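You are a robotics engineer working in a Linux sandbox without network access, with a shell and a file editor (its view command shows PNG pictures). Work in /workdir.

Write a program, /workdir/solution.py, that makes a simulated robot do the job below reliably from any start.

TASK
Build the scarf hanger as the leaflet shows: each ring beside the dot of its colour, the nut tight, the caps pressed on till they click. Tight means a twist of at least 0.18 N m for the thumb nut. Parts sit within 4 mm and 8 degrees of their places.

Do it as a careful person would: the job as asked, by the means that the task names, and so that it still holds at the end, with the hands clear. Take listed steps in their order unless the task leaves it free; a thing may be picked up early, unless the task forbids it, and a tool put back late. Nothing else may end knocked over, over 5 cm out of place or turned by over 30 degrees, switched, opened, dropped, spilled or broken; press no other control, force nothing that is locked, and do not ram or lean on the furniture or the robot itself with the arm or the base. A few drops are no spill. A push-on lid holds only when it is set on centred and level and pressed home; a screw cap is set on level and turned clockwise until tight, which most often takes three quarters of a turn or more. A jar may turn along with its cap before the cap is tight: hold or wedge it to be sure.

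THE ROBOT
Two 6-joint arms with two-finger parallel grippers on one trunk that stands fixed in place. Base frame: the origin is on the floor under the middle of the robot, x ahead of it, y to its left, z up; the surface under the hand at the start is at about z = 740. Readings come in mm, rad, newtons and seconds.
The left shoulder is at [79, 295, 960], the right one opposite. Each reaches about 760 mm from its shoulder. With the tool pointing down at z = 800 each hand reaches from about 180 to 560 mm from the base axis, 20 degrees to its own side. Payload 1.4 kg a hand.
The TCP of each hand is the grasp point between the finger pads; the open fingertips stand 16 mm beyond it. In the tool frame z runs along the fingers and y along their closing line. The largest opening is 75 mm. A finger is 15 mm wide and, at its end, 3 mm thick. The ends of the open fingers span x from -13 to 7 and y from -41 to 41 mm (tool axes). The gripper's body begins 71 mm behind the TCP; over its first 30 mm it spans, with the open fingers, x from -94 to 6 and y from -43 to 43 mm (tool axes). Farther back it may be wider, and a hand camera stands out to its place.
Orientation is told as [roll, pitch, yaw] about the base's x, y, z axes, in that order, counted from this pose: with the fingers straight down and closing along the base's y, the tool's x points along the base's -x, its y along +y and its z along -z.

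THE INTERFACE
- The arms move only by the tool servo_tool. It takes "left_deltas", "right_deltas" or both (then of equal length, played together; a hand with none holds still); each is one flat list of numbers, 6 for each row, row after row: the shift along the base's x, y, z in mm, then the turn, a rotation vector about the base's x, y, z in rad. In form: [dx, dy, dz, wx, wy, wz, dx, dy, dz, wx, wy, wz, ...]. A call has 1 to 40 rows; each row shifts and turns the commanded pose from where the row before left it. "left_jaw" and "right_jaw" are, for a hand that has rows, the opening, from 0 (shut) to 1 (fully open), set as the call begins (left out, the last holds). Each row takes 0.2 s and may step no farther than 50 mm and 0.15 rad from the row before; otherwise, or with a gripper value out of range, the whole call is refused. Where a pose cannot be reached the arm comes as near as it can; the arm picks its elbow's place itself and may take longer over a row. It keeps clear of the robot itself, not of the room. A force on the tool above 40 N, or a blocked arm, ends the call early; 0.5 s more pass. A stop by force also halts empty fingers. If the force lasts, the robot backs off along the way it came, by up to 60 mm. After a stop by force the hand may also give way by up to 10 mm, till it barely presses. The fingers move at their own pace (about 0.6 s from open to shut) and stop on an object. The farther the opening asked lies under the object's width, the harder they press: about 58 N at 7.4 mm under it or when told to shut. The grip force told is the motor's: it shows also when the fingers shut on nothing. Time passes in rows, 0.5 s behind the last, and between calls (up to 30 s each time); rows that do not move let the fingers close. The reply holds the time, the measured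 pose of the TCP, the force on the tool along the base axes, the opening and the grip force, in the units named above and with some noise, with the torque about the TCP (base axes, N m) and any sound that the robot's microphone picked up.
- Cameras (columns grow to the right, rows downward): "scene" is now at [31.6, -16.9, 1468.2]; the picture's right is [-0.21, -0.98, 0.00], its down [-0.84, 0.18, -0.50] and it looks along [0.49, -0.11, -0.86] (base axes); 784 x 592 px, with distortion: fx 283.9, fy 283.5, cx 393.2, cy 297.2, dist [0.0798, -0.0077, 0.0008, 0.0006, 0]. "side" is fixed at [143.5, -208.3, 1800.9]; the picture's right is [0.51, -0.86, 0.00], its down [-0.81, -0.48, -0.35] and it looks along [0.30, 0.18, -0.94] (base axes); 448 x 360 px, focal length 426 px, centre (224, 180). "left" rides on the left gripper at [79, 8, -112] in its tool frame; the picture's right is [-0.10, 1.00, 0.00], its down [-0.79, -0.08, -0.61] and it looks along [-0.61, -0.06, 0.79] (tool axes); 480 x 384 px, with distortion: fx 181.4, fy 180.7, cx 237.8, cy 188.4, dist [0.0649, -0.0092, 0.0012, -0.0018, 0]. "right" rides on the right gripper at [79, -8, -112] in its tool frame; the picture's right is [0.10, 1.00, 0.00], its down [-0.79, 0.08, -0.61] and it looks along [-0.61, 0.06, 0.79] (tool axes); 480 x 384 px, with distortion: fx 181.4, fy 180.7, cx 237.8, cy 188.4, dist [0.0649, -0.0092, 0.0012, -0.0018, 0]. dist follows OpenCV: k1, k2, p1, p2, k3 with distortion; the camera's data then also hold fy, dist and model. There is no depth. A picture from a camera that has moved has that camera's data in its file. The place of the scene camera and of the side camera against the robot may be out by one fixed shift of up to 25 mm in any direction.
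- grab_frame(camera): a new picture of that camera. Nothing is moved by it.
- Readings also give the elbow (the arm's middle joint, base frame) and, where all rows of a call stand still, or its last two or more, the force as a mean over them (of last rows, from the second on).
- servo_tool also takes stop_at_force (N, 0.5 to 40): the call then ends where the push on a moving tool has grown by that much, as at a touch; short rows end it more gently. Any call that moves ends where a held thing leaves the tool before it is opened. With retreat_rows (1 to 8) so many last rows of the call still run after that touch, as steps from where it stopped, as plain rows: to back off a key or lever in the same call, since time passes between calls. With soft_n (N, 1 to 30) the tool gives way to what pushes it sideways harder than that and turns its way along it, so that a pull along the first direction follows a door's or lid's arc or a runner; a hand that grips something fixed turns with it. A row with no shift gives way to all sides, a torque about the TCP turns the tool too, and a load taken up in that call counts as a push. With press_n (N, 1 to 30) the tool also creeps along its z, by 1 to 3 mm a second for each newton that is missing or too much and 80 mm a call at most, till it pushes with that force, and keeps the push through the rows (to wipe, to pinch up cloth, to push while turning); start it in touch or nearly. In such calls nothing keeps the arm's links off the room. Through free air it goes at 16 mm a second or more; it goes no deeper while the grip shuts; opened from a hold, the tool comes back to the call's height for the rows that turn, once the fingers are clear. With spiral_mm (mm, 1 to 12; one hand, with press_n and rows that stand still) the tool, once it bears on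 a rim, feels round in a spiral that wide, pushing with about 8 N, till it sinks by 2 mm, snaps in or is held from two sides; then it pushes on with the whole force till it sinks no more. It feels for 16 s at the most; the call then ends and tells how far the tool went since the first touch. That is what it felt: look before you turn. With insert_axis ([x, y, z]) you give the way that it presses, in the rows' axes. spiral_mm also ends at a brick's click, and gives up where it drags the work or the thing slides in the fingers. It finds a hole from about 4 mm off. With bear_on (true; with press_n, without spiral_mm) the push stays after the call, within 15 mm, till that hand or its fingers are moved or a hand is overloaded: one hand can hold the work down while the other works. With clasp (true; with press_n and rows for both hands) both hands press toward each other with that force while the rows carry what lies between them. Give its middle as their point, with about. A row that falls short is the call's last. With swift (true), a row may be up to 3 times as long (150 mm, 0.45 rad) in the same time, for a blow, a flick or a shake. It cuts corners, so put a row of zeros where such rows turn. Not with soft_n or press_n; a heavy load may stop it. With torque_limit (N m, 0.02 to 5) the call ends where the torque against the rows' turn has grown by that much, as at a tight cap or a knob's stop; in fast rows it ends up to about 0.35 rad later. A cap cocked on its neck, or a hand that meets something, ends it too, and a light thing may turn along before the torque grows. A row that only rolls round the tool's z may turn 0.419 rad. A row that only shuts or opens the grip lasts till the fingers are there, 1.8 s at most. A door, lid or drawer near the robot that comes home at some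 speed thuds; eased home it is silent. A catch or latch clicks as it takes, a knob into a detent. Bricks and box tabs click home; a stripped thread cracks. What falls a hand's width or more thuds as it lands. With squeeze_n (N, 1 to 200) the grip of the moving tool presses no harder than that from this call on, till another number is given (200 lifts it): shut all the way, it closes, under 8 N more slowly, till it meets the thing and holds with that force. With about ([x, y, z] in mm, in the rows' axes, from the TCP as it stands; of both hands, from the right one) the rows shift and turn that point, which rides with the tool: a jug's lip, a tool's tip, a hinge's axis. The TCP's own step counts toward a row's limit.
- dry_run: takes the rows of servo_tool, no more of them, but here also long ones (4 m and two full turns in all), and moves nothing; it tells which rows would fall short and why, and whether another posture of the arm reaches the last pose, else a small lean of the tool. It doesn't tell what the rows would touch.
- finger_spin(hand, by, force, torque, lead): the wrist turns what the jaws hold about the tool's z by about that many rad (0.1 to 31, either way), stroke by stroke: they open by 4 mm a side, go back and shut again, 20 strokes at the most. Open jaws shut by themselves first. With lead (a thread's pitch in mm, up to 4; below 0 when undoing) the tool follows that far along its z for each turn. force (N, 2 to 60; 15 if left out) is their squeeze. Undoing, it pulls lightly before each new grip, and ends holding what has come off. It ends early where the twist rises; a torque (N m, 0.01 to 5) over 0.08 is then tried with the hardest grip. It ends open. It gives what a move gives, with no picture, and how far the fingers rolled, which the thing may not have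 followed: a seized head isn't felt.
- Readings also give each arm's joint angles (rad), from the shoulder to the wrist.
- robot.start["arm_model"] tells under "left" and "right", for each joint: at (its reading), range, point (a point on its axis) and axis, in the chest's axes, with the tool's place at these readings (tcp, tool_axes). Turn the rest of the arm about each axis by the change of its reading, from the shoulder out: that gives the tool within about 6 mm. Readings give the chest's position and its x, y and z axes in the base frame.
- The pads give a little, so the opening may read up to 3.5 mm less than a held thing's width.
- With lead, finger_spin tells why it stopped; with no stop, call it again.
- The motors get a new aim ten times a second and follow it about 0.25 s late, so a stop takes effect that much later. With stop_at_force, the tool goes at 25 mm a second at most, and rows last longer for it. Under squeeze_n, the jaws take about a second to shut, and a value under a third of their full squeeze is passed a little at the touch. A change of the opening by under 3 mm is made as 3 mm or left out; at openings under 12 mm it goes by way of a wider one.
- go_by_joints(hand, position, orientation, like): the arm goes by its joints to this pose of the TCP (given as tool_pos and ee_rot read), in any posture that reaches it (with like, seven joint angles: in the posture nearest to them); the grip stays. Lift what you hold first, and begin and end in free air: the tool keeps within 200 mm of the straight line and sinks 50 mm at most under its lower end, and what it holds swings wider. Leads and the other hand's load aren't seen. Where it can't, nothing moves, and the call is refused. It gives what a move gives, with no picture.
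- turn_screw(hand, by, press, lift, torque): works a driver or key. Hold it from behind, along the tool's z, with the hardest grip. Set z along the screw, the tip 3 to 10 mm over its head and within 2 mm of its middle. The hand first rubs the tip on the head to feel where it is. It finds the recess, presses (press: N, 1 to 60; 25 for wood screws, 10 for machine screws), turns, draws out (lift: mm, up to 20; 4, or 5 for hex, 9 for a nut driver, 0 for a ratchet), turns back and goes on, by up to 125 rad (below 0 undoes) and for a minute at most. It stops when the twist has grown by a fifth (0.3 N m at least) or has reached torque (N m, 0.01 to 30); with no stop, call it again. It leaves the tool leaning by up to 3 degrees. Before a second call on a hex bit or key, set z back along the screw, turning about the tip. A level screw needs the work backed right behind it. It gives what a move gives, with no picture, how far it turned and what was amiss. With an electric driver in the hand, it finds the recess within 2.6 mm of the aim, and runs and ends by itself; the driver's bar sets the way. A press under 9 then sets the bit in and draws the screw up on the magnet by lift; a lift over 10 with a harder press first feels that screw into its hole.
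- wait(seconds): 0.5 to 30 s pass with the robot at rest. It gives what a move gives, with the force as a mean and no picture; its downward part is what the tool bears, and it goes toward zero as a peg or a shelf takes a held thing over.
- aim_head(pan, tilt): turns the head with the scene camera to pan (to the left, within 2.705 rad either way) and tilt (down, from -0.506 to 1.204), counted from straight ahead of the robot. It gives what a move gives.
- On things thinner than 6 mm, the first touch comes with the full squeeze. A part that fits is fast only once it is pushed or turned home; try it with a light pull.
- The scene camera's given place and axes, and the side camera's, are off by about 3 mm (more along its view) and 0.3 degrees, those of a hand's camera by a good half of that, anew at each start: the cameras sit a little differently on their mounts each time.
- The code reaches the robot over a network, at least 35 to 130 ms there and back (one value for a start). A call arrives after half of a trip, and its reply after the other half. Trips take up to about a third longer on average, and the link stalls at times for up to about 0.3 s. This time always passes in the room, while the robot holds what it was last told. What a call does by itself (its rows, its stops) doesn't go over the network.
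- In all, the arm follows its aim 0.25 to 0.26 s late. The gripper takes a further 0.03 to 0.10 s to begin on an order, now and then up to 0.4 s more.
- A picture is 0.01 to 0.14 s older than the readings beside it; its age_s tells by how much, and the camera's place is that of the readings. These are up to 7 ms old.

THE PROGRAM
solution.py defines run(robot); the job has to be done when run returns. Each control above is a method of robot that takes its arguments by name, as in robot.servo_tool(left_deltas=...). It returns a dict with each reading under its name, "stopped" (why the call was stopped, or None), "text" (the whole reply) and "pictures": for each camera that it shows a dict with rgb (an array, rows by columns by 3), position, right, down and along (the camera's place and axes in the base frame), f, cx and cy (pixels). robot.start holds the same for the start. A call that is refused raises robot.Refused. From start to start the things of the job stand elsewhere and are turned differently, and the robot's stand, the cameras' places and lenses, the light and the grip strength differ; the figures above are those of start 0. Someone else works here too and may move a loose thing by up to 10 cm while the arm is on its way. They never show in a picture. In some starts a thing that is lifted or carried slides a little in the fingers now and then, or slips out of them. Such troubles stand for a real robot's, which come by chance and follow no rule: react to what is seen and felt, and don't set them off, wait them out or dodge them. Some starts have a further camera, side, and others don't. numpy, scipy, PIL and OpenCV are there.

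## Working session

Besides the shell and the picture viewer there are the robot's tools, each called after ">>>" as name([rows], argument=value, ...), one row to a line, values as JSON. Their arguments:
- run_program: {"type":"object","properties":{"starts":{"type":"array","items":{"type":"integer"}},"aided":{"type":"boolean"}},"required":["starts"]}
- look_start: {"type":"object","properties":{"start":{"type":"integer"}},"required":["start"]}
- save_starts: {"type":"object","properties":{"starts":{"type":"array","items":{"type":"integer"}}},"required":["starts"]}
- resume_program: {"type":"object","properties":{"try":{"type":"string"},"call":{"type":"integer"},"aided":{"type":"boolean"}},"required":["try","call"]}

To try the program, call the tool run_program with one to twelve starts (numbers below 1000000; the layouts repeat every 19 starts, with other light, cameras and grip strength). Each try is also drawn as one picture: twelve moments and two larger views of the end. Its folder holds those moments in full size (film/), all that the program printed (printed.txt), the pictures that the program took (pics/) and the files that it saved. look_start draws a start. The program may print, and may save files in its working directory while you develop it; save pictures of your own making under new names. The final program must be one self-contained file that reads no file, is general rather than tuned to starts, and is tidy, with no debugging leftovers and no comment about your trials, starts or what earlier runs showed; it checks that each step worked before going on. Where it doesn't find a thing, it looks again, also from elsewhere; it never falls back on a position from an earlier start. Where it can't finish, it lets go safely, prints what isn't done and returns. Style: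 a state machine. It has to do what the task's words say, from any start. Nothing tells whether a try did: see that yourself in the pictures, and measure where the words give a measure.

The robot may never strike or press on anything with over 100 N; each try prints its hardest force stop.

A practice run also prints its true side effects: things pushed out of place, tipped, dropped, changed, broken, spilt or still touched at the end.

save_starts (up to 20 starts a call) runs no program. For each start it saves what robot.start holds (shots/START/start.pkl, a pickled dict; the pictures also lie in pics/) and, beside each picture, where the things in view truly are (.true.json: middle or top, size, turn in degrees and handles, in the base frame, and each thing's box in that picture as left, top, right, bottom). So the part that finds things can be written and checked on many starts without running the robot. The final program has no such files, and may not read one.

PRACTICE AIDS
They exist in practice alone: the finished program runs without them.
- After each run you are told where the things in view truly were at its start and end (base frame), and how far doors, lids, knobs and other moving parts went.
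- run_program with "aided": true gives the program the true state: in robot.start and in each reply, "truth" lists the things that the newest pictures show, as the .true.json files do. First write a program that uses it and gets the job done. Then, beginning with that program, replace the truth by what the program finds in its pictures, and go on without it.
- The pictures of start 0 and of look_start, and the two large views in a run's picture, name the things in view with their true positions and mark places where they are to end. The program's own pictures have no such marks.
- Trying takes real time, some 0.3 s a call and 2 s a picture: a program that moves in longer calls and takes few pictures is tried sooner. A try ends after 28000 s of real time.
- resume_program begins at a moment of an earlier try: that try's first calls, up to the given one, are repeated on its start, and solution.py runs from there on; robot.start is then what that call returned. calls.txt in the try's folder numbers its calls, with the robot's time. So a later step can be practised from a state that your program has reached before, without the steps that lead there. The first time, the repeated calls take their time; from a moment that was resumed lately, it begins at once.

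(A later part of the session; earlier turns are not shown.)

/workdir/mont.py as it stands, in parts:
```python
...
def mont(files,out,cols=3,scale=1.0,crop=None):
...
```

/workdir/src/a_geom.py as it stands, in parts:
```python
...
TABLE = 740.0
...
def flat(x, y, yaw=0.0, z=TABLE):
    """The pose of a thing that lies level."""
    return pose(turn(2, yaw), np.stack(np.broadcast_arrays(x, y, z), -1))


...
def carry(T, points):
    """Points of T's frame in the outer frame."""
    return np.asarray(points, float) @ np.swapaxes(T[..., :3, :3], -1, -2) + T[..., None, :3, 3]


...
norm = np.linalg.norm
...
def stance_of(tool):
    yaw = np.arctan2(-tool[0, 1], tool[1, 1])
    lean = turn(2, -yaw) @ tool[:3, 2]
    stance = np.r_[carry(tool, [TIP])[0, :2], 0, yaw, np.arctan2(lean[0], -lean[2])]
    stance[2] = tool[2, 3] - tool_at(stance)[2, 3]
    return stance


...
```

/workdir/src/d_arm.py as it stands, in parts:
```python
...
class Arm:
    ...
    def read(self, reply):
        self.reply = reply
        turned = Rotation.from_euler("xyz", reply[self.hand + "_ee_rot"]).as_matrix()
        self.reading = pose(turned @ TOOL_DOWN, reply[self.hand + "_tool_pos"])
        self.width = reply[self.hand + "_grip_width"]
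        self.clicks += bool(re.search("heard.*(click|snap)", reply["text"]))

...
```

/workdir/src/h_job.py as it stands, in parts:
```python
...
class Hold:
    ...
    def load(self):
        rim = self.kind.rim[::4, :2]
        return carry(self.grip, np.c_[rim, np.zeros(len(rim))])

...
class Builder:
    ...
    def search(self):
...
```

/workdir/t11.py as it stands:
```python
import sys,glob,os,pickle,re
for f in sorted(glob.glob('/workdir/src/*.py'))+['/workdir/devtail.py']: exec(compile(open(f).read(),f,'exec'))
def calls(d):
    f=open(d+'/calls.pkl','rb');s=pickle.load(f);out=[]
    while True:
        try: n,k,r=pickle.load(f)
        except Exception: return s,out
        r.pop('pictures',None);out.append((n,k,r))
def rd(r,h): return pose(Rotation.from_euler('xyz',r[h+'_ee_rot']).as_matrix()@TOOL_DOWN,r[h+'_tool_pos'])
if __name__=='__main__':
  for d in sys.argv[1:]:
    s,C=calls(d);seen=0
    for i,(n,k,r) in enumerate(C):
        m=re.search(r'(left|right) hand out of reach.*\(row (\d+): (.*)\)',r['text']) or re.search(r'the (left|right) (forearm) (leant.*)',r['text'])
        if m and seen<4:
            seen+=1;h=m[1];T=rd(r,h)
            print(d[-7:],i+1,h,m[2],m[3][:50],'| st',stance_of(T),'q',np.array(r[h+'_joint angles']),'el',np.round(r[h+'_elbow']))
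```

```bash
cd /workdir; sed -n '250,262p;300,349p' runs/029_start40/printed.txt | cut -c1-170; cat t15.py t24.py
```

```text
== 366 LAY 834s real 688
== 372 SURVEY 849s real 697
survey n167/0.68 p[381.45 112.53 740.62] r[-0.14 -0.02 80.33] sw-0.07 ['or', 'gr', 'bl', 'pu', 'ca', 'ca', 'ca', 'ca', 'ca']
== 374 PLAN 857s real 702
HOP orange ring left [ 22.43 -30.55  -1.05   6.  ] 0.00 [345.8  -38.48] [393.29  31.39] True 1.03
== 374 PICK 857s real 702
pick orange ring n51/0.47 p[343.79 -37.03 741.13] r[ -0.11   0.09 -62.38] sw0.01 [-2.01  1.44  1.13]
Trying to take a part: a finger has landed on something beside the orange ring.
== 382 RECOVER 876s real 710
== 384 SURVEY 879s real 712
survey n162/0.68 p[381.4  112.56 740.69] r[-0.16  0.01 80.32] sw-0.08 ['or', 'gr', 'bl', 'pu', 'ca', 'ca', 'ca', 'ca', 'ca']
== 387 PLAN 889s real 717
HOP orange ring right [-22.43 -30.55  -2.09   6.  ] 0.00 [331.59 -89.07] [393.23  31.42] True 1.03
SEATED orange ring n76/0.74 p[392.69  32.19 739.08] r[ 0.65 -0.12 83.  ] sw-0.06 [-0.85 -1.04 -1.08  0.01 -0.    0.04]
== 427 SURVEY 940s real 760
survey n155/0.73 p[381.5  112.49 740.78] r[-0.18 -0.   80.35] sw-0.09 ['gr', 'bl', 'pu', 'ca', 'ca', 'ca', 'ca', 'ca']
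== 429 PLAN 948s real 765
HOP green ring right [-22.43 -30.55  -2.09   6.  ] 0.00 [ 299.24 -150.6 ] [406.44 108.25] True 1.30
== 429 PICK 948s real 765
pick green ring n93/0.85 p[ 298.46 -150.26  739.64] r[ 0.35  0.06 75.48] sw0.02 [-0.78  0.34 -0.36]
low [-1.09 -0.75] 2.12 0.40
shut 3.28 6.10
grip n69/0.81 p[355.39  97.72 740.31] r[ -0.     0.05 111.85] sw-0.00 [ 0.14 -0.3  -0.09] 6.10
== 442 MOUNT 968s real 775
grip n65/0.76 p[279.3  338.11 760.44] r[  0.6    0.58 111.82] sw-0.08 [ 0.03 -0.03  0.03] 5.90
slid [-0.03 -0.03 -0.03] [0.01 0.03 0.03]
sight [ 1.83  3.   20.49] [-0.42  0.72 -8.14]
grip n67/0.79 p[324.72 295.13 755.12] r[  0.29   0.72 112.03] sw0.00 [ 0.4   0.13 -0.33] 5.90
slid [-0.44  0.1   0.29] [ 0.37 -0.57 -0.18]
sight [-3.55 -1.46 15.06] [-0.66  0.41  0.24]
  TEXT 447 right hand out of reach, approached as far as the arm can: row 2 (row 2: the arm can't take that pose from this posture; short by 6.0 mm and 0.0 rad)
grip n68/0.80 p[325.48 298.02 758.99] r[  0.13   0.28 112.12] sw-0.08 [-0.05  0.04 -0.04] 5.90
slid [-0.39  0.14  0.33] [ 0.45 -0.39 -0.28]
sight [-2.1  -0.16 18.72] [-0.26  0.18  0.31]
  TEXT 449 right hand out of reach, approached as far as the arm can: row 2 (row 2: the arm can't take that pose from this posture; short by 5.0 mm and 0.0 rad)
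grip n63/0.74 p[325.2  300.72 758.47] r[ -0.33   0.16 112.08] sw-0.07 [-0.02 -0.    0.02] 5.90
slid [-0.37  0.14  0.31] [ 0.21 -0.35 -0.24]
sight [-0.81 -0.09 18.74] [-0.22 -0.3   0.01]
  TEXT 451 right hand out of reach, approached as far as the arm can: row 1 (row 1: the arm can't take that pose from this posture; short by 3.0 mm and 0.0 rad)
grip n66/0.78 p[325.07 301.98 758.59] r[ -0.33  -0.05 112.03] sw-0.04 [-0.01 -0.01 -0.06] 5.90
slid [-0.36  0.13  0.38] [ 0.12 -0.29 -0.18]
sight [-0.87 -0.18 18.29] [-0.01 -0.34 -0.08]
  TEXT 453 right hand out of reach, approached as far as the arm can: row 1 (row 1: the arm can't take that pose from this posture; short by 4.0 mm and 0.0 rad)
grip n66/0.78 p[324.98 301.91 758.47] r[ -0.31  -0.08 112.05] sw-0.03 [ 0.    0.01 -0.02] 5.90
slid [-0.36  0.14  0.39] [ 0.1  -0.26 -0.2 ]
sight [-0.87 -0.19 18.22] [ 0.02 -0.32 -0.07]
  TEXT 455 right hand out of reach, approached as far as the arm can: row 1 (row 1: the arm can't take that pose from this posture; short by 3.0 mm and 0.0 rad)
grip n66/0.78 p[325.97 300.98 757.31] r[ -0.43   0.04 112.07] sw-0.04 [ 0.12  0.05 -0.06] 5.90
slid [-0.48  0.19  0.46] [ 0.17 -0.42 -0.23]
sight [-0.67 -0.26 16.89] [-0.11 -0.42  0.08]
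  TEXT 457 right hand out of reach, approached as far as the arm can: row 2 (row 2: the arm can't take that pose from this posture; short by 3.0 mm and 0.0 rad)
grip n68/0.80 p[325.5  298.97 750.85] r[  0.16   0.61 112.06] sw-0.04 [-0.01 -0.05 -0.14] 5.90
slid [-0.47  0.14  0.59] [ 0.25 -0.36 -0.21]
sight [-2.36 -1.76  9.84] [-0.57  0.26  0.05]
  TEXT 459 right hand out of reach, approached as far as the arm can: row 2 (row 2: the arm can't take that pose from this posture; short by 4.0 mm and 0.0 rad)
SUNK 0 9.93 [-4.52 -4.06] -2.40
grip n56/0.66 p[323.91 296.32 742.91] r[  1.01   0.84 112.04] sw-0.12 [-0.39 -0.09  0.13] 5.90
slid [-0.08  0.05  0.47] [-0.03  0.15 -0.19]
sight [0.14 0.32 6.73] [-0.66  1.14 -0.08]
DEPTH 4.97 [0.14 0.32]
  TEXT 461 right hand out of reach, approached as far as the arm can: row 2 (row 2: the arm can't take that pose from this posture; short by 3.0 mm and 0.0 rad)
  TEXT 462 right hand out of reach, approached as far as the arm can: row 1 (row 1: the arm can't take that pose from this posture; short by 7.0 mm and 0.0 rad)
Traceback (most recent call last):
from t11 import *
d=sys.argv[1];s,C=calls(d);h=sys.argv[4];prev=None
for i in range(int(sys.argv[2]),int(sys.argv[3])):
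    n,k,r=C[i]
    if h+'_ee_rot' not in r: continue
    dl=np.reshape(k.get(h+'_deltas',np.zeros(6)),(-1,6));q=np.array(r[h+'_joint angles']);T=rd(r,h)
    print(i+1,len(dl),dl.sum(0)[:3],k.get(h+'_jaw',''),'moved',T[:3,3]-(prev[0] if prev else 0),'dq',np.round(1000*(q-(prev[1] if prev else 0))).astype(int),'w',r[h+'_grip_width'],'F',np.array(r.get(h+'_mean force',r[h+'_ft_force'])))
    prev=T[:3,3],q
print(q)
import sys,glob,re,cv2,numpy as np,mont
# overlay pictures around a printed line: t24.py dir:line ...
ims=[]
for a in sys.argv[1:]:
    d,l=a.split(':');L=open(d+'/printed.txt').read().split('\n')[:int(l)];n=sum(x.startswith('grip') for x in L)
    F=sorted(glob.glob(d+'/o*_grip.jpg'),key=lambda f:int(re.search(r'o(\d+)_grip',f)[1]))
    for f in F[n-2:n]: ims.append(cv2.resize(cv2.imread(f)[240:420,350:590],None,fx=1.6,fy=1.6,interpolation=cv2.INTER_CUBIC))
mont.mont(ims,'tmp/a.png',4,1)
```

```bash
cd /workdir; sed -n '66,135p' runs/029_start53/printed.txt | cut -c1-170
```

```text
== 119 LAY 283s real 261
== 125 SURVEY 299s real 272
survey n190/0.66 p[431.39 -14.64 745.73] r[-0.32 -0.16 90.74] sw-0.02 ['ho', 'cl', 'th', 'pu', 'or', 'gr', 'bl', 'pi', 'ca', 'ca', 'ca', 'ca', 'ca']
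== 128 PLAN 309s real 278
HOP hook right [11.8  46.    0.74  7.8 ] 0.00 [ 352.93 -176.86] [413.14 -14.88] True 1.14
== 128 PICK 309s real 278
pick hook n76/0.65 p[ 350.35 -175.72  739.43] r[ -0.25  -0.02 -10.09] sw-0.08 [-2.58  1.14 -0.57]
low [-0.11 -0.6 ] 1.84 -0.25
shut 1.71 7.60
grip n50/0.56 p[ 242.85 -308.45  739.82] r[  0.01   0.01 -44.94] sw-0.15 [-0.15  0.47  0.07] 7.60
== 142 MOUNT 331s real 294
grip n45/0.51 p[-250.38 -266.32  775.92] r[  2.86  -1.68 -44.74] sw0.11 [ 0.49 -0.06  0.25] 7.60
slid [-0.49 -0.06 -0.25] [-0.9  -2.5  -0.25]
sight [-1.76  0.25 32.85] [ 1.7   2.84 -2.43]
grip n47/0.53 p[-262.37 -253.64  769.41] r[  1.05  -0.94 -44.24] sw0.02 [ 0.33 -0.09 -0.17] 7.60
slid [-0.82 -0.15 -0.1 ] [-0.98 -3.81 -0.73]
sight [-1.51  3.04 28.18] [0.92 1.07 0.76]
grip n55/0.62 p[-264.22 -253.12  767.64] r[  2.01  -1.34 -43.94] sw0.10 [ 0.1  -0.12 -0.26] 7.60
slid [-0.93 -0.26  0.16] [-1.27 -4.77 -1.05]
sight [-0.91  0.64 25.41] [1.3  2.04 0.86]
grip n50/0.56 p[-265.37 -253.8   767.24] r[  1.65  -0.84 -43.67] sw0.04 [-0.27 -0.09 -0.41] 7.60
slid [-0.69 -0.34  0.58] [-1.36 -4.17 -1.32]
sight [ 0.33 -0.21 25.21] [0.8  1.67 1.06]
SUNK 0 2.54 [0.79 1.12] 0.31
grip n51/0.57 p[-263.78 -256.09  762.1 ] r[  1.58  -1.04 -43.48] sw0.04 [ 0.05 -0.02 -0.37] 7.60
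slid [-0.76 -0.36  0.94] [-1.67 -4.27 -1.51]
sight [ 1.41  0.78 20.44] [1.   1.6  1.04]
grip n46/0.52 p[-264.78 -254.97  759.57] r[  0.16   0.14 -43.92] sw0.18 [-0.38  0.02 -0.17] 7.60
slid [-0.4  -0.34  1.13] [-1.59 -2.56 -1.07]
sight [ 1.51 -2.18 19.3 ] [-0.14  0.16  0.43]
RUBBED 3.90 [ 1.51 -2.18] 0.29
DEPTH 3.90 [ 1.51 -2.18]
DOWN [ 3.98 -1.98 16.65 -0.02 -0.02 -0.  ] 7.81
DOWN2 [ 8.21 -1.92  9.87 -0.02 -0.04 -0.  ] 10.25
== 167 INSPECT 371s real 332
SEATED hook n34/0.29 p[414.41 -14.31 738.43] r[-2.94  0.34 90.88] sw-0.08 [ 0.08 -0.87 -1.72 -0.06  0.01  0.  ]
Trying to see that the part sits in its seat: the hook does not sit in its seat.
== 168 RECOVER 371s real 333
== 168 SURVEY 371s real 333
survey n179/0.66 p[431.1  -14.54 747.97] r[-0.31 -0.03 90.63] sw-0.05 ['ho', 'cl', 'th', 'pu', 'or', 'gr', 'bl', 'pi', 'ca', 'ca', 'ca', 'ca', 'ca']
== 171 PLAN 381s real 341
HOP hook right [11.8  46.    0.74  7.8 ] 0.00 [414.41 -14.31] [412.85 -14.74] True 1.14
== 171 PICK 381s real 342
pick hook n40/0.34 p[415.57 -10.25 740.61] r[-0.04  0.03 96.26] sw0.00 [1.16 4.06 0.61]
Trying to take a part: the hook is not where it was.
== 174 RECOVER 392s real 347
== 174 SURVEY 392s real 347
survey n200/0.69 p[431.88 -14.73 746.47] r[-0.31 -0.31 90.79] sw-0.04 ['cl', 'th', 'pu', 'or', 'gr', 'bl', 'pi', 'ca', 'ca', 'ca', 'ca', 'ca']
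== 177 PLAN 402s real 353
== 177 SEARCH 402s real 354
search [511.54 208.46  80.49  -1.28   0.38] 0
search [ 557.8  -249.49   71.09    1.07    0.59] 0
search [ 476.29 -351.75   75.53   -1.71    0.36] 0
search [502.04 341.65  70.85   1.64   0.57] 0
search [394.78 -47.98  64.06   1.72   0.05] 1
== 192 PLAN 466s real 386
HOP hook left [-17.16  85.77   3.91   7.8 ] 0.00 [412.45  16.54] [ 355.28 -174.87] False 2.14
== 192 PICK 466s real 387
pick hook n51/0.36 p[409.69  15.83 740.83] r[  0.07   0.11 122.24] sw-0.01 [-2.76 -0.7   0.83]
Trying to take a part: the hook is not where it was.
== 194 RECOVER 476s real 392
== 194 SURVEY 476s real 392
survey n193/0.67 p[431.94 -14.67 746.35] r[-0.32 -0.3  90.77] sw-0.05 ['cl', 'th', 'pu', 'or', 'gr', 'bl', 'pi', 'ca', 'ca', 'ca', 'ca', 'ca']
== 196 PLAN 484s real 399
== 196 SEARCH 484s real 399
search [ 514.91 -204.05   80.13    1.88    0.12] 0
search [485.17 224.62  85.33  -1.88   0.  ] 0
search [ 496.77 -354.96   61.01   -1.52    0.52] 0
search [470.9   74.13  65.74  -1.81   0.3 ] 0
search [551.83 377.15  66.39   0.75   0.22] 0
```

```bash
cd /workdir; cat t11.py; python3 t15.py runs/029_start40 442 462 right; python3 - <<'E'
import pickle
s=pickle.load(open('runs/029_start40/calls.pkl','rb'))
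for j in s['arm_model']['right']['joints'] if 'joints' in s['arm_model']['right'] else s['arm_model']['right']: print(j)
E
```

```text
import sys,glob,os,pickle,re
for f in sorted(glob.glob('/workdir/src/*.py'))+['/workdir/devtail.py']: exec(compile(open(f).read(),f,'exec'))
def calls(d):
    f=open(d+'/calls.pkl','rb');s=pickle.load(f);out=[]
    while True:
        try: n,k,r=pickle.load(f)
        except Exception: return s,out
        r.pop('pictures',None);out.append((n,k,r))
def rd(r,h): return pose(Rotation.from_euler('xyz',r[h+'_ee_rot']).as_matrix()@TOOL_DOWN,r[h+'_tool_pos'])
if __name__=='__main__':
  for d in sys.argv[1:]:
    s,C=calls(d);seen=0
    for i,(n,k,r) in enumerate(C):
        m=re.search(r'(left|right) hand out of reach.*\(row (\d+): (.*)\)',r['text']) or re.search(r'the (left|right) (forearm) (leant.*)',r['text'])
        if m and seen<4:
            seen+=1;h=m[1];T=rd(r,h)
            print(d[-7:],i+1,h,m[2],m[3][:50],'| st',stance_of(T),'q',np.array(r[h+'_joint angles']),'el',np.round(r[h+'_elbow']))
443 20 [110.1 264.2  -3.5]  moved [418.5  84.8 783. ] dq [ 733 1293    0  557 1255 1548 1325] w 5.9 F [-0.73 -0.31 -0.52]
445 6 [ 1.1  0.6 -4.2]  moved [ 0.3 -0.2 -5.2] dq [   2   75    0 -131   52   -2 -140] w 5.9 F [-0.6  0.2  0.6]
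447 6 [14.2 11.5  1.2]  moved [2.  1.8 4. ] dq [  0  25   0 -66  32   0   0] w 5.9 F [-2.3 -1.6  0.2]
449 5 [ 9.7  7.5 -1.9]  moved [ 1.2  1.3 -0.5] dq [  2  36   0 -72  35   6   5] w 5.9 F [-1.6 -1.   2.2]
451 5 [10.5  9.  -1.7]  moved [0.7 0.2 0.2] dq [-2 -1  0  0 -2 -2  0] w 5.9 F [0.  0.2 0.3]
453 5 [11.7 10.2 -1.2]  moved [-0.1  0.  -0.1] dq [0 0 0 0 0 0 0] w 5.9 F [ 0.5 -0.3 -0.6]
455 5 [11.3  9.8 -1.2]  moved [ 0.1 -0.4 -1.1] dq [ 0  0  0  7 -7  0 -3] w 5.9 F [ 0.4 -0.9 -0.1]
457 5 [10.1  8.9 -0.4]  moved [-1.1 -1.2 -6.4] dq [  0  29   0 -37  17   0   2] w 5.9 F [ 0.1  0.7 -0.7]
459 8 [ 8.8  8.  -3.5]  moved [-2.1 -2.2 -8.2] dq [  0  34   0 -33  16   0   0] w 5.9 F [-1.  -0.4 -2.4]
461 7 [ 7.   6.3 -9.1]  moved [ 3.4  2.8 -2.7] dq [  0   1   0   5 -23   3   0] w 5.9 F [-0.3  0.1 -2. ]
462 4 [10.1  9.1 -0.9]  moved [-0.1  0.   0.1] dq [0 0 0 0 0 0 0] w 5.9 F [ 0.7  0.3 -2.3]
[0.73 1.49 0.   0.23 1.38 1.55 1.19]
at
range
point
axis
slides
tcp
tool_axes
```

View /workdir/runs/029_start40/film.png

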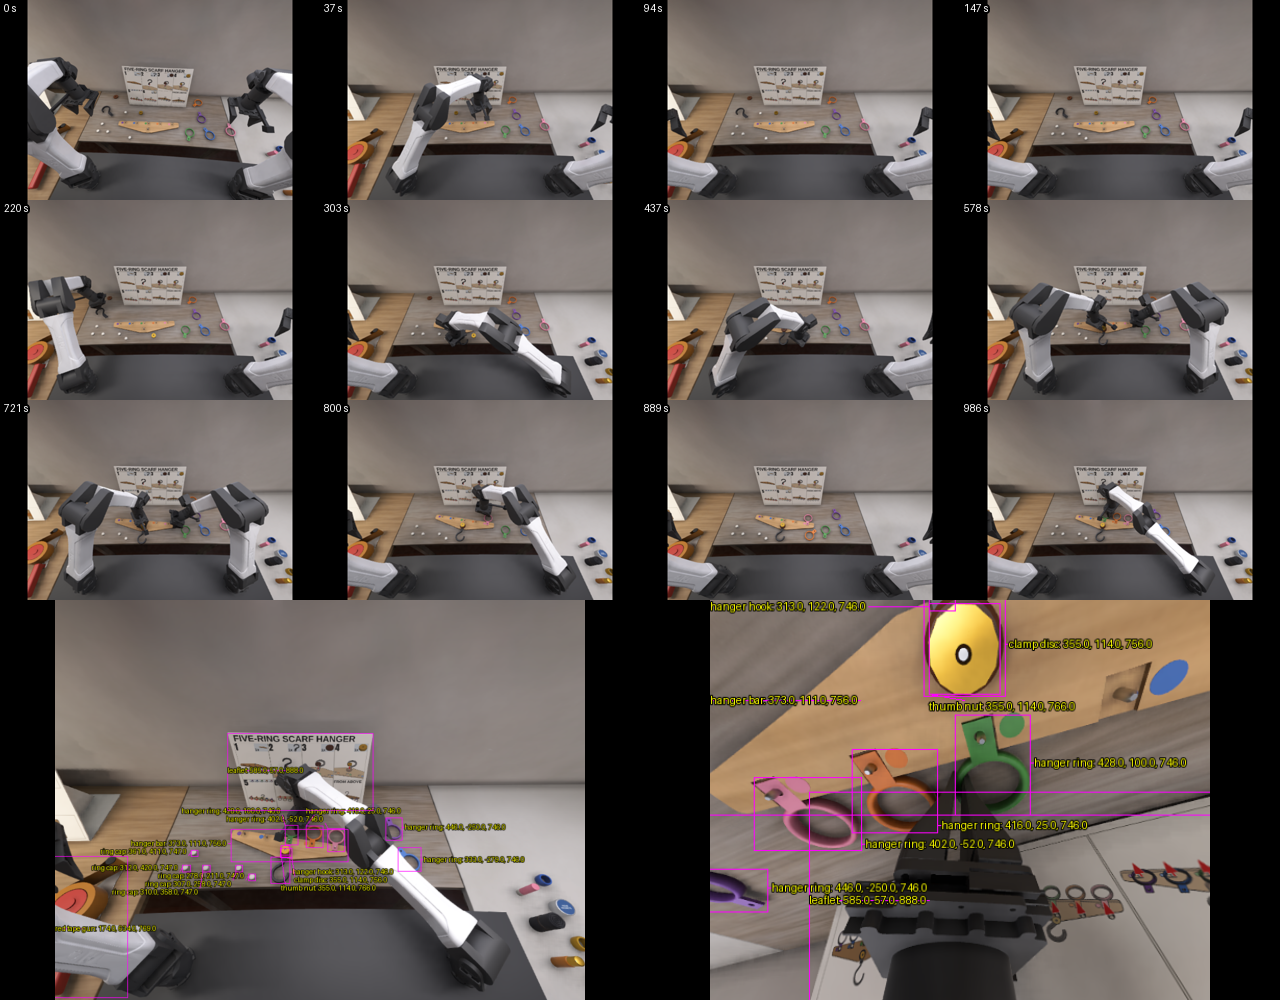

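```bash
cd /workdir; python3 t15.py runs/029_start53 142 168 right; cat mont.py; ls runs/029_start53 | grep -E "^o0[6-9]" | tr '\n' ' '
```

```text
143 21 [ -2.3 123.2   2. ]  moved [368.2  -6.8 793.6] dq [  871   829     0  1415   953  1593 -1407] w 7.6 F [-0.32  0.08 -0.19]
145 5 [ 0.5 -0.1 -4.9]  moved [-0.8  0.8 -6.4] dq [ 24  -2   0  44 -51  56 -24] w 7.6 F [0.5 0.4 0.2]
147 2 [ 1.  -2.1 -1.8]  moved [ 0.9 -2.9 -1.5] dq [-5  0  0  7 -7  0  0] w 7.6 F [ 1.1  0.7 -0.8]
149 2 [ 0.6 -0.4  0. ]  moved [ 1.  -0.9  0. ] dq [-3  0  0  0  0  0 -4] w 7.6 F [ 0.4  0.6 -0.1]
151 6 [ 0.   0.  -8.5]  moved [ 0.4  1.4 -4.9] dq [  1   7   0  11 -24   0   6] w 7.6 F [ 0.09 -0.21  0.31]
153 38 [-1.  -0.5 -1.5]  moved [-0.4 -1.9 -2.4] dq [ -1  -1   0  14 -14   2   0] w 7.6 F [-0.91 -0.7   0.29]
155 9 [  0.1   0.1 -22.3]  moved [ 2.2  0.9 -3.6] dq [  8  12   0  -2 -16  30  15] w 7.6 F [-2.84 -1.21  7.4 ]
156 3 [ 0.  0. -2.]  moved [ 0.   0.  -0.4] dq [ 0  0  0  3 -5  0  0] w 7.6 F [-2.05  0.23  7.81]
157 6 [0. 0. 0.]  moved [ 1.3  0.4 -1.2] dq [ 2  7  0 -3 -5 10  6] w 7.6 F [-1.29  2.09  7.33]
158 3 [ 0.  0. -3.]  moved [ 0.2  0.  -0.2] dq [ 0  1  0 -2  2  0 -2] w 7.6 F [-3.77 -1.5   8.24]
159 3 [ 0.  0. -2.]  moved [ 0.4 -0.2 -1.3] dq [ 0  2  0 -2 -2  2  0] w 7.6 F [-3.97 -1.35  8.66]
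160 3 [ 0.  0. -2.]  moved [ 0.2  0.1 -0.7] dq [ 0  4  0  0 -2  2  0] w 7.6 F [-4.12 -1.53  9.28]
161 3 [ 0.  0. -2.]  moved [ 0.3 -0.1 -1. ] dq [ 0  3  0  0 -5  1  0] w 7.6 F [-3.36 -0.45  9.46]
162 3 [ 0.  0. -2.]  moved [ 0.6  0.1 -1.1] dq [ 0  2  0  0 -4  2  0] w 7.6 F [-3.56 -1.28  9.35]
163 3 [ 0.  0. -2.]  moved [ 0.6 -0.1 -1.8] dq [ 0  5  0  0 -5  2  0] w 7.6 F [-4.05 -0.14  9.96]
164 3 [ 0.  0. -2.]  moved [ 0.4  0.3 -0.5] dq [ 0  2  0  0 -2  2  0] w 7.6 F [-4.54 -1.58 10.25]
165 4 [-0.1 -0.1 28.9]  moved [-0.5 -0.8  1.9] dq [ -9  -9   0   2   9 -21 -18] w 7.6 F [-0.7  0.5  0.8]
166 3 [0. 0. 0.] 0.28800000000000003 moved [-3.2 -0.3 -0.8] dq [  0   0   0   0  11 -16  -3] w 21.4 F [-0.31  0.51  0.54]
167 5 [-0.1 -0.1 32. ]  moved [-2.2 -3.4 28.8] dq [ -1 -54   0 -30  99   0   0] w 21.4 F [-0.5  0.  -0.9]
[ 0.89  0.81  0.    1.46  0.93  1.67 -1.43]
import cv2,sys,numpy as np
def mont(files,out,cols=3,scale=1.0,crop=None):
    ims=[]
    for f in files:
        im=cv2.imread(f) if isinstance(f,str) else f
        if crop: im=im[crop[1]:crop[3],crop[0]:crop[2]]
        im=cv2.resize(im,None,fx=scale,fy=scale,interpolation=cv2.INTER_CUBIC)
        if ims and im.shape!=ims[0].shape: im=cv2.resize(im,ims[0].shape[1::-1])
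        if isinstance(f,str): cv2.putText(im,f.split('/')[-1][:-4],(3,14),0,0.5,(0,255,255),1)
        ims.append(im)
    while len(ims)%cols: ims.append(np.zeros_like(ims[0]))
    cv2.imwrite(out,np.vstack([np.hstack(ims[i:i+cols]) for i in range(0,len(ims),cols)]))
if __name__=='__main__':
    cols=int(sys.argv[1]);scale=float(sys.argv[2]);crop=None;f=sys.argv[3:]
    if ',' in f[0]: crop=[int(x) for x in f[0].split(',')];f=f[1:]
    mont(f,'tmp/a.png',cols,scale,crop)
o060_search.jpg o061_search.jpg o062_search.jpg o063_search.jpg o064_search.jpg o065_pick.jpg o066_bar.jpg o067_survey.jpg o068_search.jpg o069_search.jpg o070_search.jpg o071_search.jpg o072_search.jpg o073_search.jpg o074_search.jpg o075_search.jpg o076_search.jpg o077_pick.jpg o078_bar.jpg o079_survey.jpg o080_search.jpg o081_search.jpg o082_search.jpg o083_search.jpg o084_search.jpg o085_search.jpg o086_pick.jpg o087_bar.jpg o088_survey.jpg o089_search.jpg o090_search.jpg o091_search.jpg o092_search.jpg o093_search.jpg o094_search.jpg o095_search.jpg o096_search.jpg o097_bar.jpg o098_survey.jpg o099_bar.jpg 
```

```bash
cd /workdir; ls runs/029_start53 | grep -E "^o0[3-5]" | tr '\n' ' '; cd runs/029_start53; python3 ../../mont.py 3 0.9 220,140,720,540 $(ls o0[3-5]*_grip.jpg | tail -7) $(ls o0*SEATED*) $(ls o05*pick* | head -1) 2>&1; cd ../..; ls runs/029_start53/tmp 2>/dev/null; cd runs/029_start53; python3 - <<'E'
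import sys,glob;sys.path.insert(0,'/workdir');import mont
F=sorted(glob.glob('o0[3-5]*_grip.jpg'))[-7:]+sorted(glob.glob('o0*SEATED*'))+sorted(glob.glob('o05*pick*'))[:1]
mont.mont(F,'/workdir/tmp/a.png',3,0.9,(220,140,720,540))
E
```

```text
o030_bar.jpg o031_bar.jpg o032_bar.jpg o033_bar.jpg o034_survey.jpg o035_pick.jpg o036_grip.jpg o037_bar.jpg o038_survey.jpg o039_pick.jpg o040_grip.jpg o041_grip.jpg o042_bar.jpg o043_grip.jpg o044_bar.jpg o045_grip.jpg o046_bar.jpg o047_grip.jpg o048_bar.jpg o049_grip.jpg o050_bar.jpg o051_grip.jpg o052_bar.jpg o053_bar.jpg o054_SEATED.jpg o055_bar.jpg o056_survey.jpg o057_pick.jpg o058_bar.jpg o059_survey.jpg 
```

View /workdir/tmp/a.png

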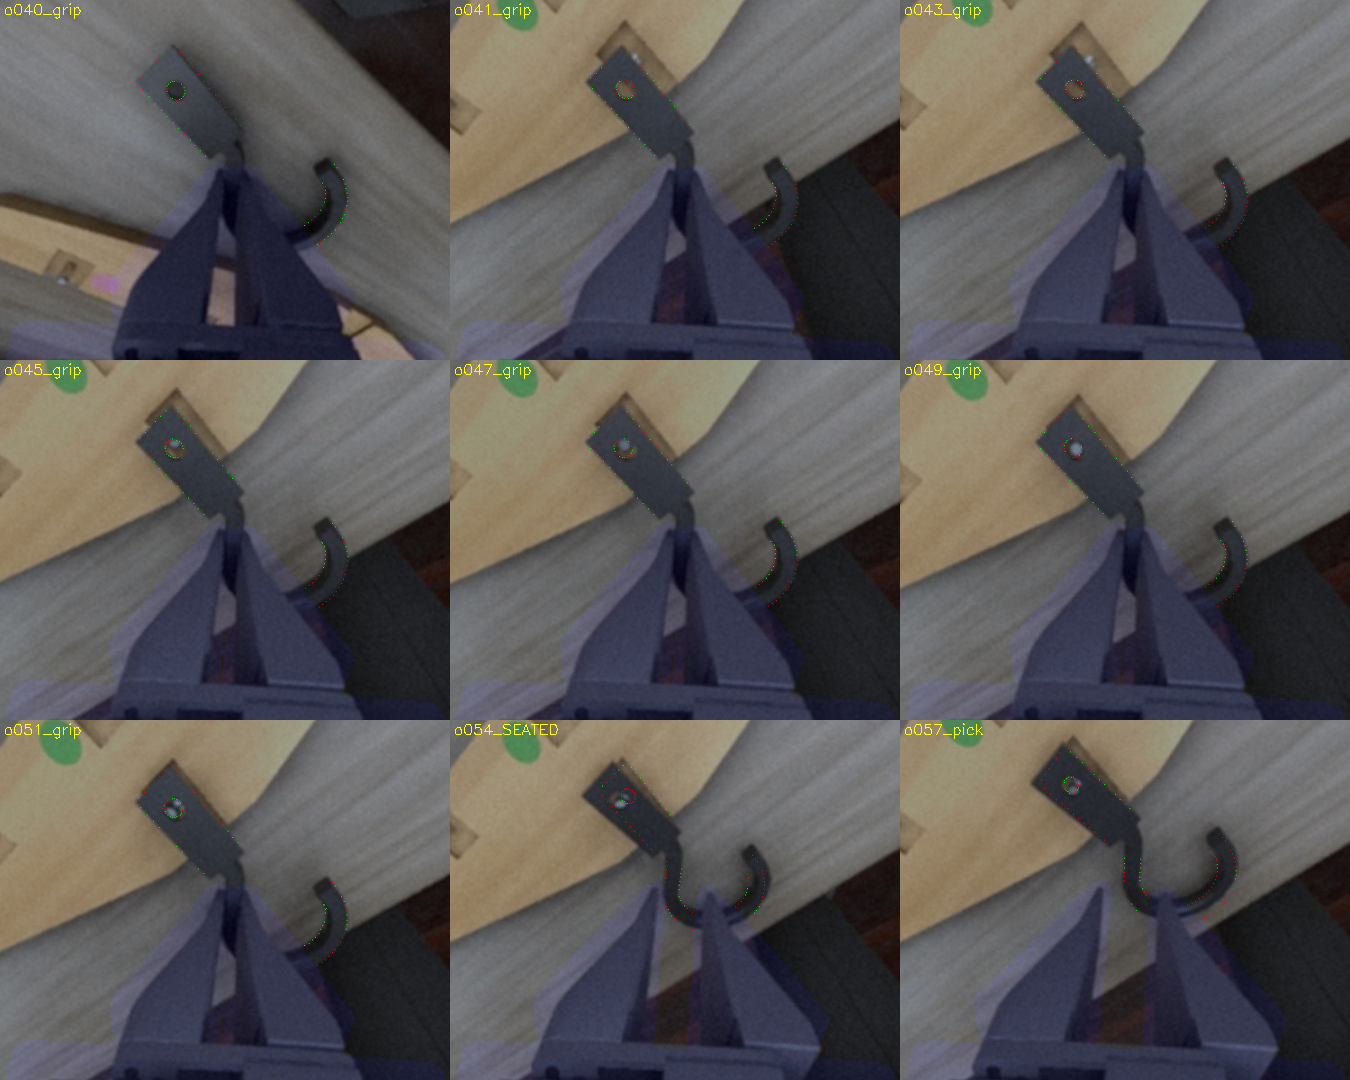

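```bash
cd /workdir; cat > t30.py <<'E'
import sys,glob,re,collections
out=collections.defaultdict(list)
for run in sys.argv[1:]:
  for d in sorted(glob.glob('runs/%s_start*'%run)):
    L=open(d+'/printed.txt').read().split('\n');kind=None;cur=None
    for i,l in enumerate(L):
        if l.startswith('HOP'): kind=re.match(r'HOP (.*?) (left|right)',l)[1];kind='ring' if 'ring' in kind else kind;w=l.split('[')[1].split(']')[0].split()[3];pit=l.split(']')[1].split()[0]
        if l.startswith('=='):
            if cur is not None: out[kind].append(cur);cur=None
            if 'MOUNT' in l: cur='%s:%d w%s p%s '%(d[-2:],i+1,w,pit[:-3])
        elif cur is not None:
            t=l.split()
            if l.startswith('SUNK'): cur+=' |S%s'%t[2]
            if l.startswith('TWISTED'): cur+=' T%s'%t[1]
            if l.startswith('RUBBED'): cur+=' R%s'%t[1]
            if l.startswith('DEPTH'): cur+=' D%s'%t[1]
            if l.startswith('DOWN'): cur+=' dn%s'%l.split('[')[1].split()[2]
            if l.startswith('Trying'): cur+=' !!'+l.split(':')[-1][-28:]
for k,v in out.items():
    easy=[c for c in v if re.fullmatch(r'\S+ \S+ \S+  \|S\S+ D\S+( dn\S+)?',c)]
    print('###',k,len(v),'first go',len(easy),'depths',sorted(round(float(re.search(r' D(\S+)',c)[1]),1) for c in easy)[:12],'dn',sorted(round(float(m[1]),1) for c in easy if (m:=re.search(r' dn(\S+)',c)))[-6:])
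    for c in v:
        if c not in easy: print('  ',c[:230])
E
python3 t30.py 029
```

```text
### hook 15 first go 5 depths [3.1, 4.6, 5.0, 5.3, 11.6] dn [-1.4, -0.2, 0.2, 0.3, 0.6]
   41:60 w7.8 p0  |S3.35 D3.41 dn3.03 dn2.66
   43:59 w7.8 p8  |S-0.28 R-0.47 R0.20 R0.61 D0.61 |S-0.17 R0.08 R0.38 R0.43 D0.43 |S4.12 D4.39 dn-0.4
   45:40 w7.8 p16  |S0.75 R10.71 D10.71 dn-1.8
   48:50 w7.8 p8  |S1.47 R6.51 D6.51 dn-1.04
   49:137 w7.8 p24  |S0.86 R0.65 R0.98 R1.25 D1.25 |S1.37 R0.99 R0.78 R0.61 D0.61 |S0.89 R0.73 R0.87 R1.11 D1.11 |S0.95 R1.16 R0.86 R0.95 D0.95 !!hook does not go on its pin.
   51:49 w7.8 p24  !!ook has slid in the fingers.
   51:96 w7.8 p24  !!the bar is not where it was.
   51:153 w7.8 p8  |S0.63 R0.76 R0.99 R1.26 D1.26 |S4.64 D4.74 dn1.58
   53:76 w7.8 p0  |S2.54 R3.90 D3.90 dn16.65 dn9.87
   55:87 w7.8 p0  |S2.70 D4.51 |S2.16 R5.21 D5.21 dn-5.13
### clamp disc 14 first go 8 depths [3.7, 4.3, 5.2, 5.9, 6.2, 6.8, 7.1, 8.2] dn [-0.9, -0.9, -0.6, -0.2, 0.0, 0.2]
   51:222 w36. p32  |S-0.07 T1.42 R1.35 R1.16 R0.74 D0.74 !!isc has slid in the fingers.
   51:284 w36. p0  |S1.67 T12.63 D12.79 dn-1.48
   54:81 w36. p24  |S2.15 T2.04 R1.53 R1.45 R1.47 D1.47 |S1.85 T2.04 R1.45 R1.44 R1.40 D1.40 |S1.87 T1.77 R1.37 R1.33 R1.36 D1.36 |S2.16 T5.80 D5.44 dn0.65
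   55:142 w36. p0  !!isc has slid in the fingers.
   55:157 w36. p0  !!isc has slid in the fingers.
   55:172 w36. p0  |S0.14 T8.33 D9.51 dn-0.75
### thumb nut 12 first go 7 depths [3.6, 3.9, 4.0, 4.5, 4.9, 5.6, 5.8] dn []
   41:133 w28. p0  |S-0.31 T3.92 D3.67
   44:176 w28. p24  |S0.38 T4.08 D4.21
   49:355 w28. p0  |S-0.70 T-0.59 R-1.12 R-1.11 R-1.12 D-1.12 |S4.15 D3.81
   54:211 w28. p0  !!ose is now the measured one.
   54:224 w28. p0  |S-0.37 T-0.04 R-0.20 R-0.33 R-0.24 D-0.24 |S0.17 T4.81 !!nut has slid in the fingers.
### ring 52 first go 34 depths [3.3, 3.4, 3.5, 3.7, 4.0, 4.5, 4.7, 5.1, 5.2, 5.3, 5.4, 5.5] dn [1.1, 1.3, 1.3, 1.4, 1.4, 1.9]
   43:325 w6. p0  |S2.55 R8.51 D8.51 dn0.99
   44:384 w57.8 p0  !!ing has slid in the fingers.
   44:429 w57.8 p0  |S-0.56 R3.15 D3.15 dn0.71
   45:173 w57.8 p8  |S3.76 R6.98 D6.98 dn0.4
   45:217 w57.8 p0  |S1.98 R10.13 D10.13 dn-0.74
   47:343 w6. p0  |S1.34 R0.98 R1.09 R0.77 D0.77 |S4.02 D4.46 dn0.08
   48:199 w6. p0  |S-0.32 R4.52 D4.52 dn2. dn2.01
   49:455 w57.8 p0  |S1.90 R6.64 D6.64 dn-0.
   49:605 w57.8 p0  !!the bar is not where it was.
   49:631 w57.8 p0  !!the bar is not where it was.
   49:671 w57.8 p0  !!the bar is not where it was.
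   49:689 w57.8 p8  |S2.40 R5.07 D5.07 dn0.59
   51:510 w6. p0  |S1.04 R7.82 D7.82 dn2.55 dn0.01
   54:385 w57.8 p0  |S2.45 R3.71 D3.71 dn0.68
   54:480 w6. p0  |S1.89 R7.77 D7.77 dn0.52
   54:514 w6. p0  |S4.99 D4.46 dn5.13 dn5.07
   55:390 w6. p0  |S1.54 R2.70 R2.50 R2.65 D2.65 |S4.98 D5.33 dn-0.91
   55:505 w6. p0  |S-0.33 R8.97 D8.97 dn0.84
### cap 45 first go 38 depths [3.2, 3.4, 4.0, 4.1, 4.7, 4.9, 4.9, 4.9, 5.0, 5.1, 5.2, 5.4] dn []
   43:500 w17. p0  |S3.08 R6.63 D6.63
   43:590 w17. p24  |S-0.75 T-1.08 D-1.46 |S-0.77 T6.66 D6.61 |S-0.90 T1.91 D1.83 |S-0.44 T-0.78 D-1.35 !! cap does not go on its pin.
   43:694 w17. p24  |S-0.40 T-0.53 R-0.66 R-0.87 R-0.90 D-0.90 |S6.18 D5.96
   45:536 w17. p0  |S1.18 T6.09 D6.01
   47:574 w17. p0  |S1.13 T5.58 D5.66
   48:485 w17. p0  |S0.93 T5.07 D4.75
   51:654 w17. p0  |S2.14 T5.34 D5.49
```

```bash
cd /workdir; cat > t31.py <<'E'
from t11 import *
import collections
rows=collections.defaultdict(list)
num=lambda s:np.array([float(x) for x in re.findall(r'-?\d+\.?\d*',s)])
for run in sys.argv[1:]:
  for d in sorted(glob.glob('runs/%s_start*'%run)):
    s,C=calls(d);L=open(d+'/printed.txt').read().split('\n');cur=None
    for i,l in enumerate(L):
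        if l.startswith('HOP'): m=re.match(r'HOP (.*?) (left|right) \[(.*?)\] (\S+)',l);kind='ring' if 'ring' in m[1] else m[1];h=m[2];spot=num(m[3]);pit=float(m[4])
        if l.startswith('=='):
            if cur is not None and cur['D'] and cur['D'][-1][0]>3 and not cur.get('bad'):
                T=rd(C[cur['n']+2][2],h);st=stance_of(T);cam=carry(T,[[79,8 if h=='left' else -8,-112]])[0]
                hole=carry(flat(st[0],st[1],st[3]-spot[2],TABLE+st[2]+8),[[-spot[0],-spot[1],0]])[0];v=hole-cam;u=v[:2]/norm(v[:2]);w=np.array([-u[1],u[0]]);tan=norm(v[:2])/-v[2]
                e=cur['D'][-1][1:];land=[x for x in cur['S']+cur['R'] if x[0]<2.3]
                rows[kind].append((d[-2:]+':%d'%cur['i'],pit,tan,e@u,e@w,[(x[0],x[1:]@u,x[1:]@w) for x in land],cur['dn']))
            cur=dict(n=int(l.split()[1]),i=i+1,S=[],R=[],D=[],dn=None) if 'MOUNT' in l else None
        elif cur is not None:
            if l.startswith('SUNK'): cur['sunk']=1
            if l.startswith('sight') and cur.pop('sunk',0):
                x=num(l);lift=dict(hook=23.2,ring=11.7,cap=8.1)|{'clamp disc':19.6,'thumb nut':10.6};cur['S'].append(np.r_[lift[kind]-x[2],x[:2]])
            if l.startswith('RUBBED'): cur['R'].append(num(l)[:3])
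            if l.startswith('DEPTH'): cur['D'].append(num(l)[:3])
            if l.startswith('DOWN'): cur['dn']=num(l.split('[')[1])[2]
for k,v in rows.items():
    a=np.array([r[1:5] for r in v]);print('###',k,len(v),'tan %.2f'%a[:,1].mean(),'along %.2f +- %.2f  across %.2f +- %.2f'%(a[:,2].mean(),a[:,2].std(),a[:,3].mean(),a[:,3].std()))
    for r in v:
        if r[5] or k=='hook': print('  %s p%d tan %.2f thr(%.1f %.1f) dn %s | '%(r[0],r[1],r[2],r[3],r[4],r[6]),' '.join('%.1f(%.1f %.1f)'%x for x in r[5][:9]))
E
python3 t31.py 029
```

```text
Traceback (most recent call last):
  File "/workdir/t31.py", line 12, in <module>
    T=rd(C[cur['n']+2][2],h);st=stance_of(T);cam=carry(T,[[79,8 if h=='left' else -8,-112]])[0]
  File "/workdir/t11.py", line 9, in rd
    def rd(r,h): return pose(Rotation.from_euler('xyz',r[h+'_ee_rot']).as_matrix()@TOOL_DOWN,r[h+'_tool_pos'])
                                                       ~^^^^^^^^^^^^^
KeyError: 'right_ee_rot'
```

```bash
cd /workdir; sed -i "s/T=rd(C\[cur\['n'\]+2\]\[2\],h)/T=rd(next(c[2] for c in C[cur['n']+2:] if h+'_ee_rot' in c[2]),h)/" t31.py; python3 t31.py 029
```

```text
### hook 12 tan 0.60 along -0.30 +- 0.90  across -0.70 +- 0.51
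  40:69 p8 tan 0.59 thr(-1.1 -0.5) dn 0.58 |  
  41:60 p0 tan 0.33 thr(-0.5 -1.1) dn 2.66 |  
  43:59 p8 tan 0.60 thr(-0.3 -0.5) dn -0.4 |  -0.5(0.6 0.2) -0.2(0.1 1.6) -0.5(0.4 0.3) 0.2(0.7 0.3) 0.6(0.7 0.4) 0.1(0.2 1.7) 0.4(0.2 1.6) 0.4(0.3 1.6)
  44:72 p16 tan 0.71 thr(0.3 -0.5) dn -0.25 |  
  45:40 p16 tan 0.99 thr(1.2 -0.7) dn -1.8 |  0.9(1.0 -0.4)
  47:86 p8 tan 0.58 thr(-0.4 -1.3) dn 0.32 |  
  48:50 p8 tan 0.58 thr(-0.1 -1.3) dn -1.04 |  1.6(1.2 -0.6)
  49:275 p16 tan 0.56 thr(0.4 0.4) dn -1.39 |  
  51:153 p8 tan 0.57 thr(-0.6 0.0) dn 1.58 |  0.7(1.1 1.3) 0.8(0.8 1.3) 1.0(0.7 1.3) 1.3(0.5 1.3)
  53:76 p0 tan 0.25 thr(-2.5 -0.8) dn 9.87 |  
  54:39 p16 tan 1.05 thr(-0.6 -1.4) dn 0.17 |  
  55:87 p0 tan 0.36 thr(0.6 -0.7) dn -5.13 |  
### clamp disc 11 tan 1.10 along 0.30 +- 0.99  across -0.19 +- 0.59
  54:81 p24 tan 1.68 thr(2.9 0.5) dn 0.65 |  1.5(2.0 -2.6) 1.5(2.5 -2.0) 1.4(1.4 -1.7) 1.5(2.1 -2.6) 1.4(1.5 -2.1) 1.5(1.4 -1.9) 1.4(2.5 -1.9) 1.4(2.5 -1.8) 1.4(2.0 -1.4)
### thumb nut 10 tan 0.91 along -0.26 +- 0.63  across -0.20 +- 0.50
  49:355 p0 tan 0.69 thr(-1.3 -0.4) dn None |  -1.1(1.8 0.7) -1.1(1.7 0.7) -1.1(1.6 0.7) -1.1(1.5 0.7)
### ring 48 tan 0.74 along -0.05 +- 0.64  across -0.16 +- 0.50
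  44:429 p0 tan 0.97 thr(-1.2 0.5) dn 0.71 |  -0.7(-0.6 0.1)
  47:343 p0 tan 0.34 thr(0.1 -0.4) dn 0.08 |  0.9(-2.1 -1.7) 1.0(-3.2 -1.7) 1.1(-3.4 -1.2) 0.8(-3.8 -1.0)
  48:199 p0 tan 0.85 thr(-0.4 -0.5) dn 2.01 |  -0.1(2.2 0.5)
  49:455 p0 tan 1.03 thr(1.7 -0.9) dn -0.0 |  2.1(2.5 0.1)
  49:689 p8 tan 1.29 thr(1.1 1.0) dn 0.59 |  2.2(-0.5 -0.6)
  51:510 p0 tan 0.36 thr(-0.5 0.3) dn 0.01 |  1.8(-1.1 -2.0)
  54:385 p0 tan 0.36 thr(-0.1 -0.5) dn 0.68 |  1.5(-0.7 -0.6)
  54:480 p0 tan 0.37 thr(-0.7 0.5) dn 0.52 |  2.0(-0.9 -1.2)
  55:505 p0 tan 0.41 thr(-0.6 -0.6) dn 0.84 |  -0.8(2.1 0.1)
### cap 44 tan 0.73 along -0.15 +- 0.46  across -0.17 +- 0.25
  43:694 p24 tan 1.68 thr(-1.4 0.3) dn None |  -1.0(4.2 -2.4) -0.7(2.2 -2.2) -0.9(2.2 -2.0) -0.9(1.5 -1.8)
```

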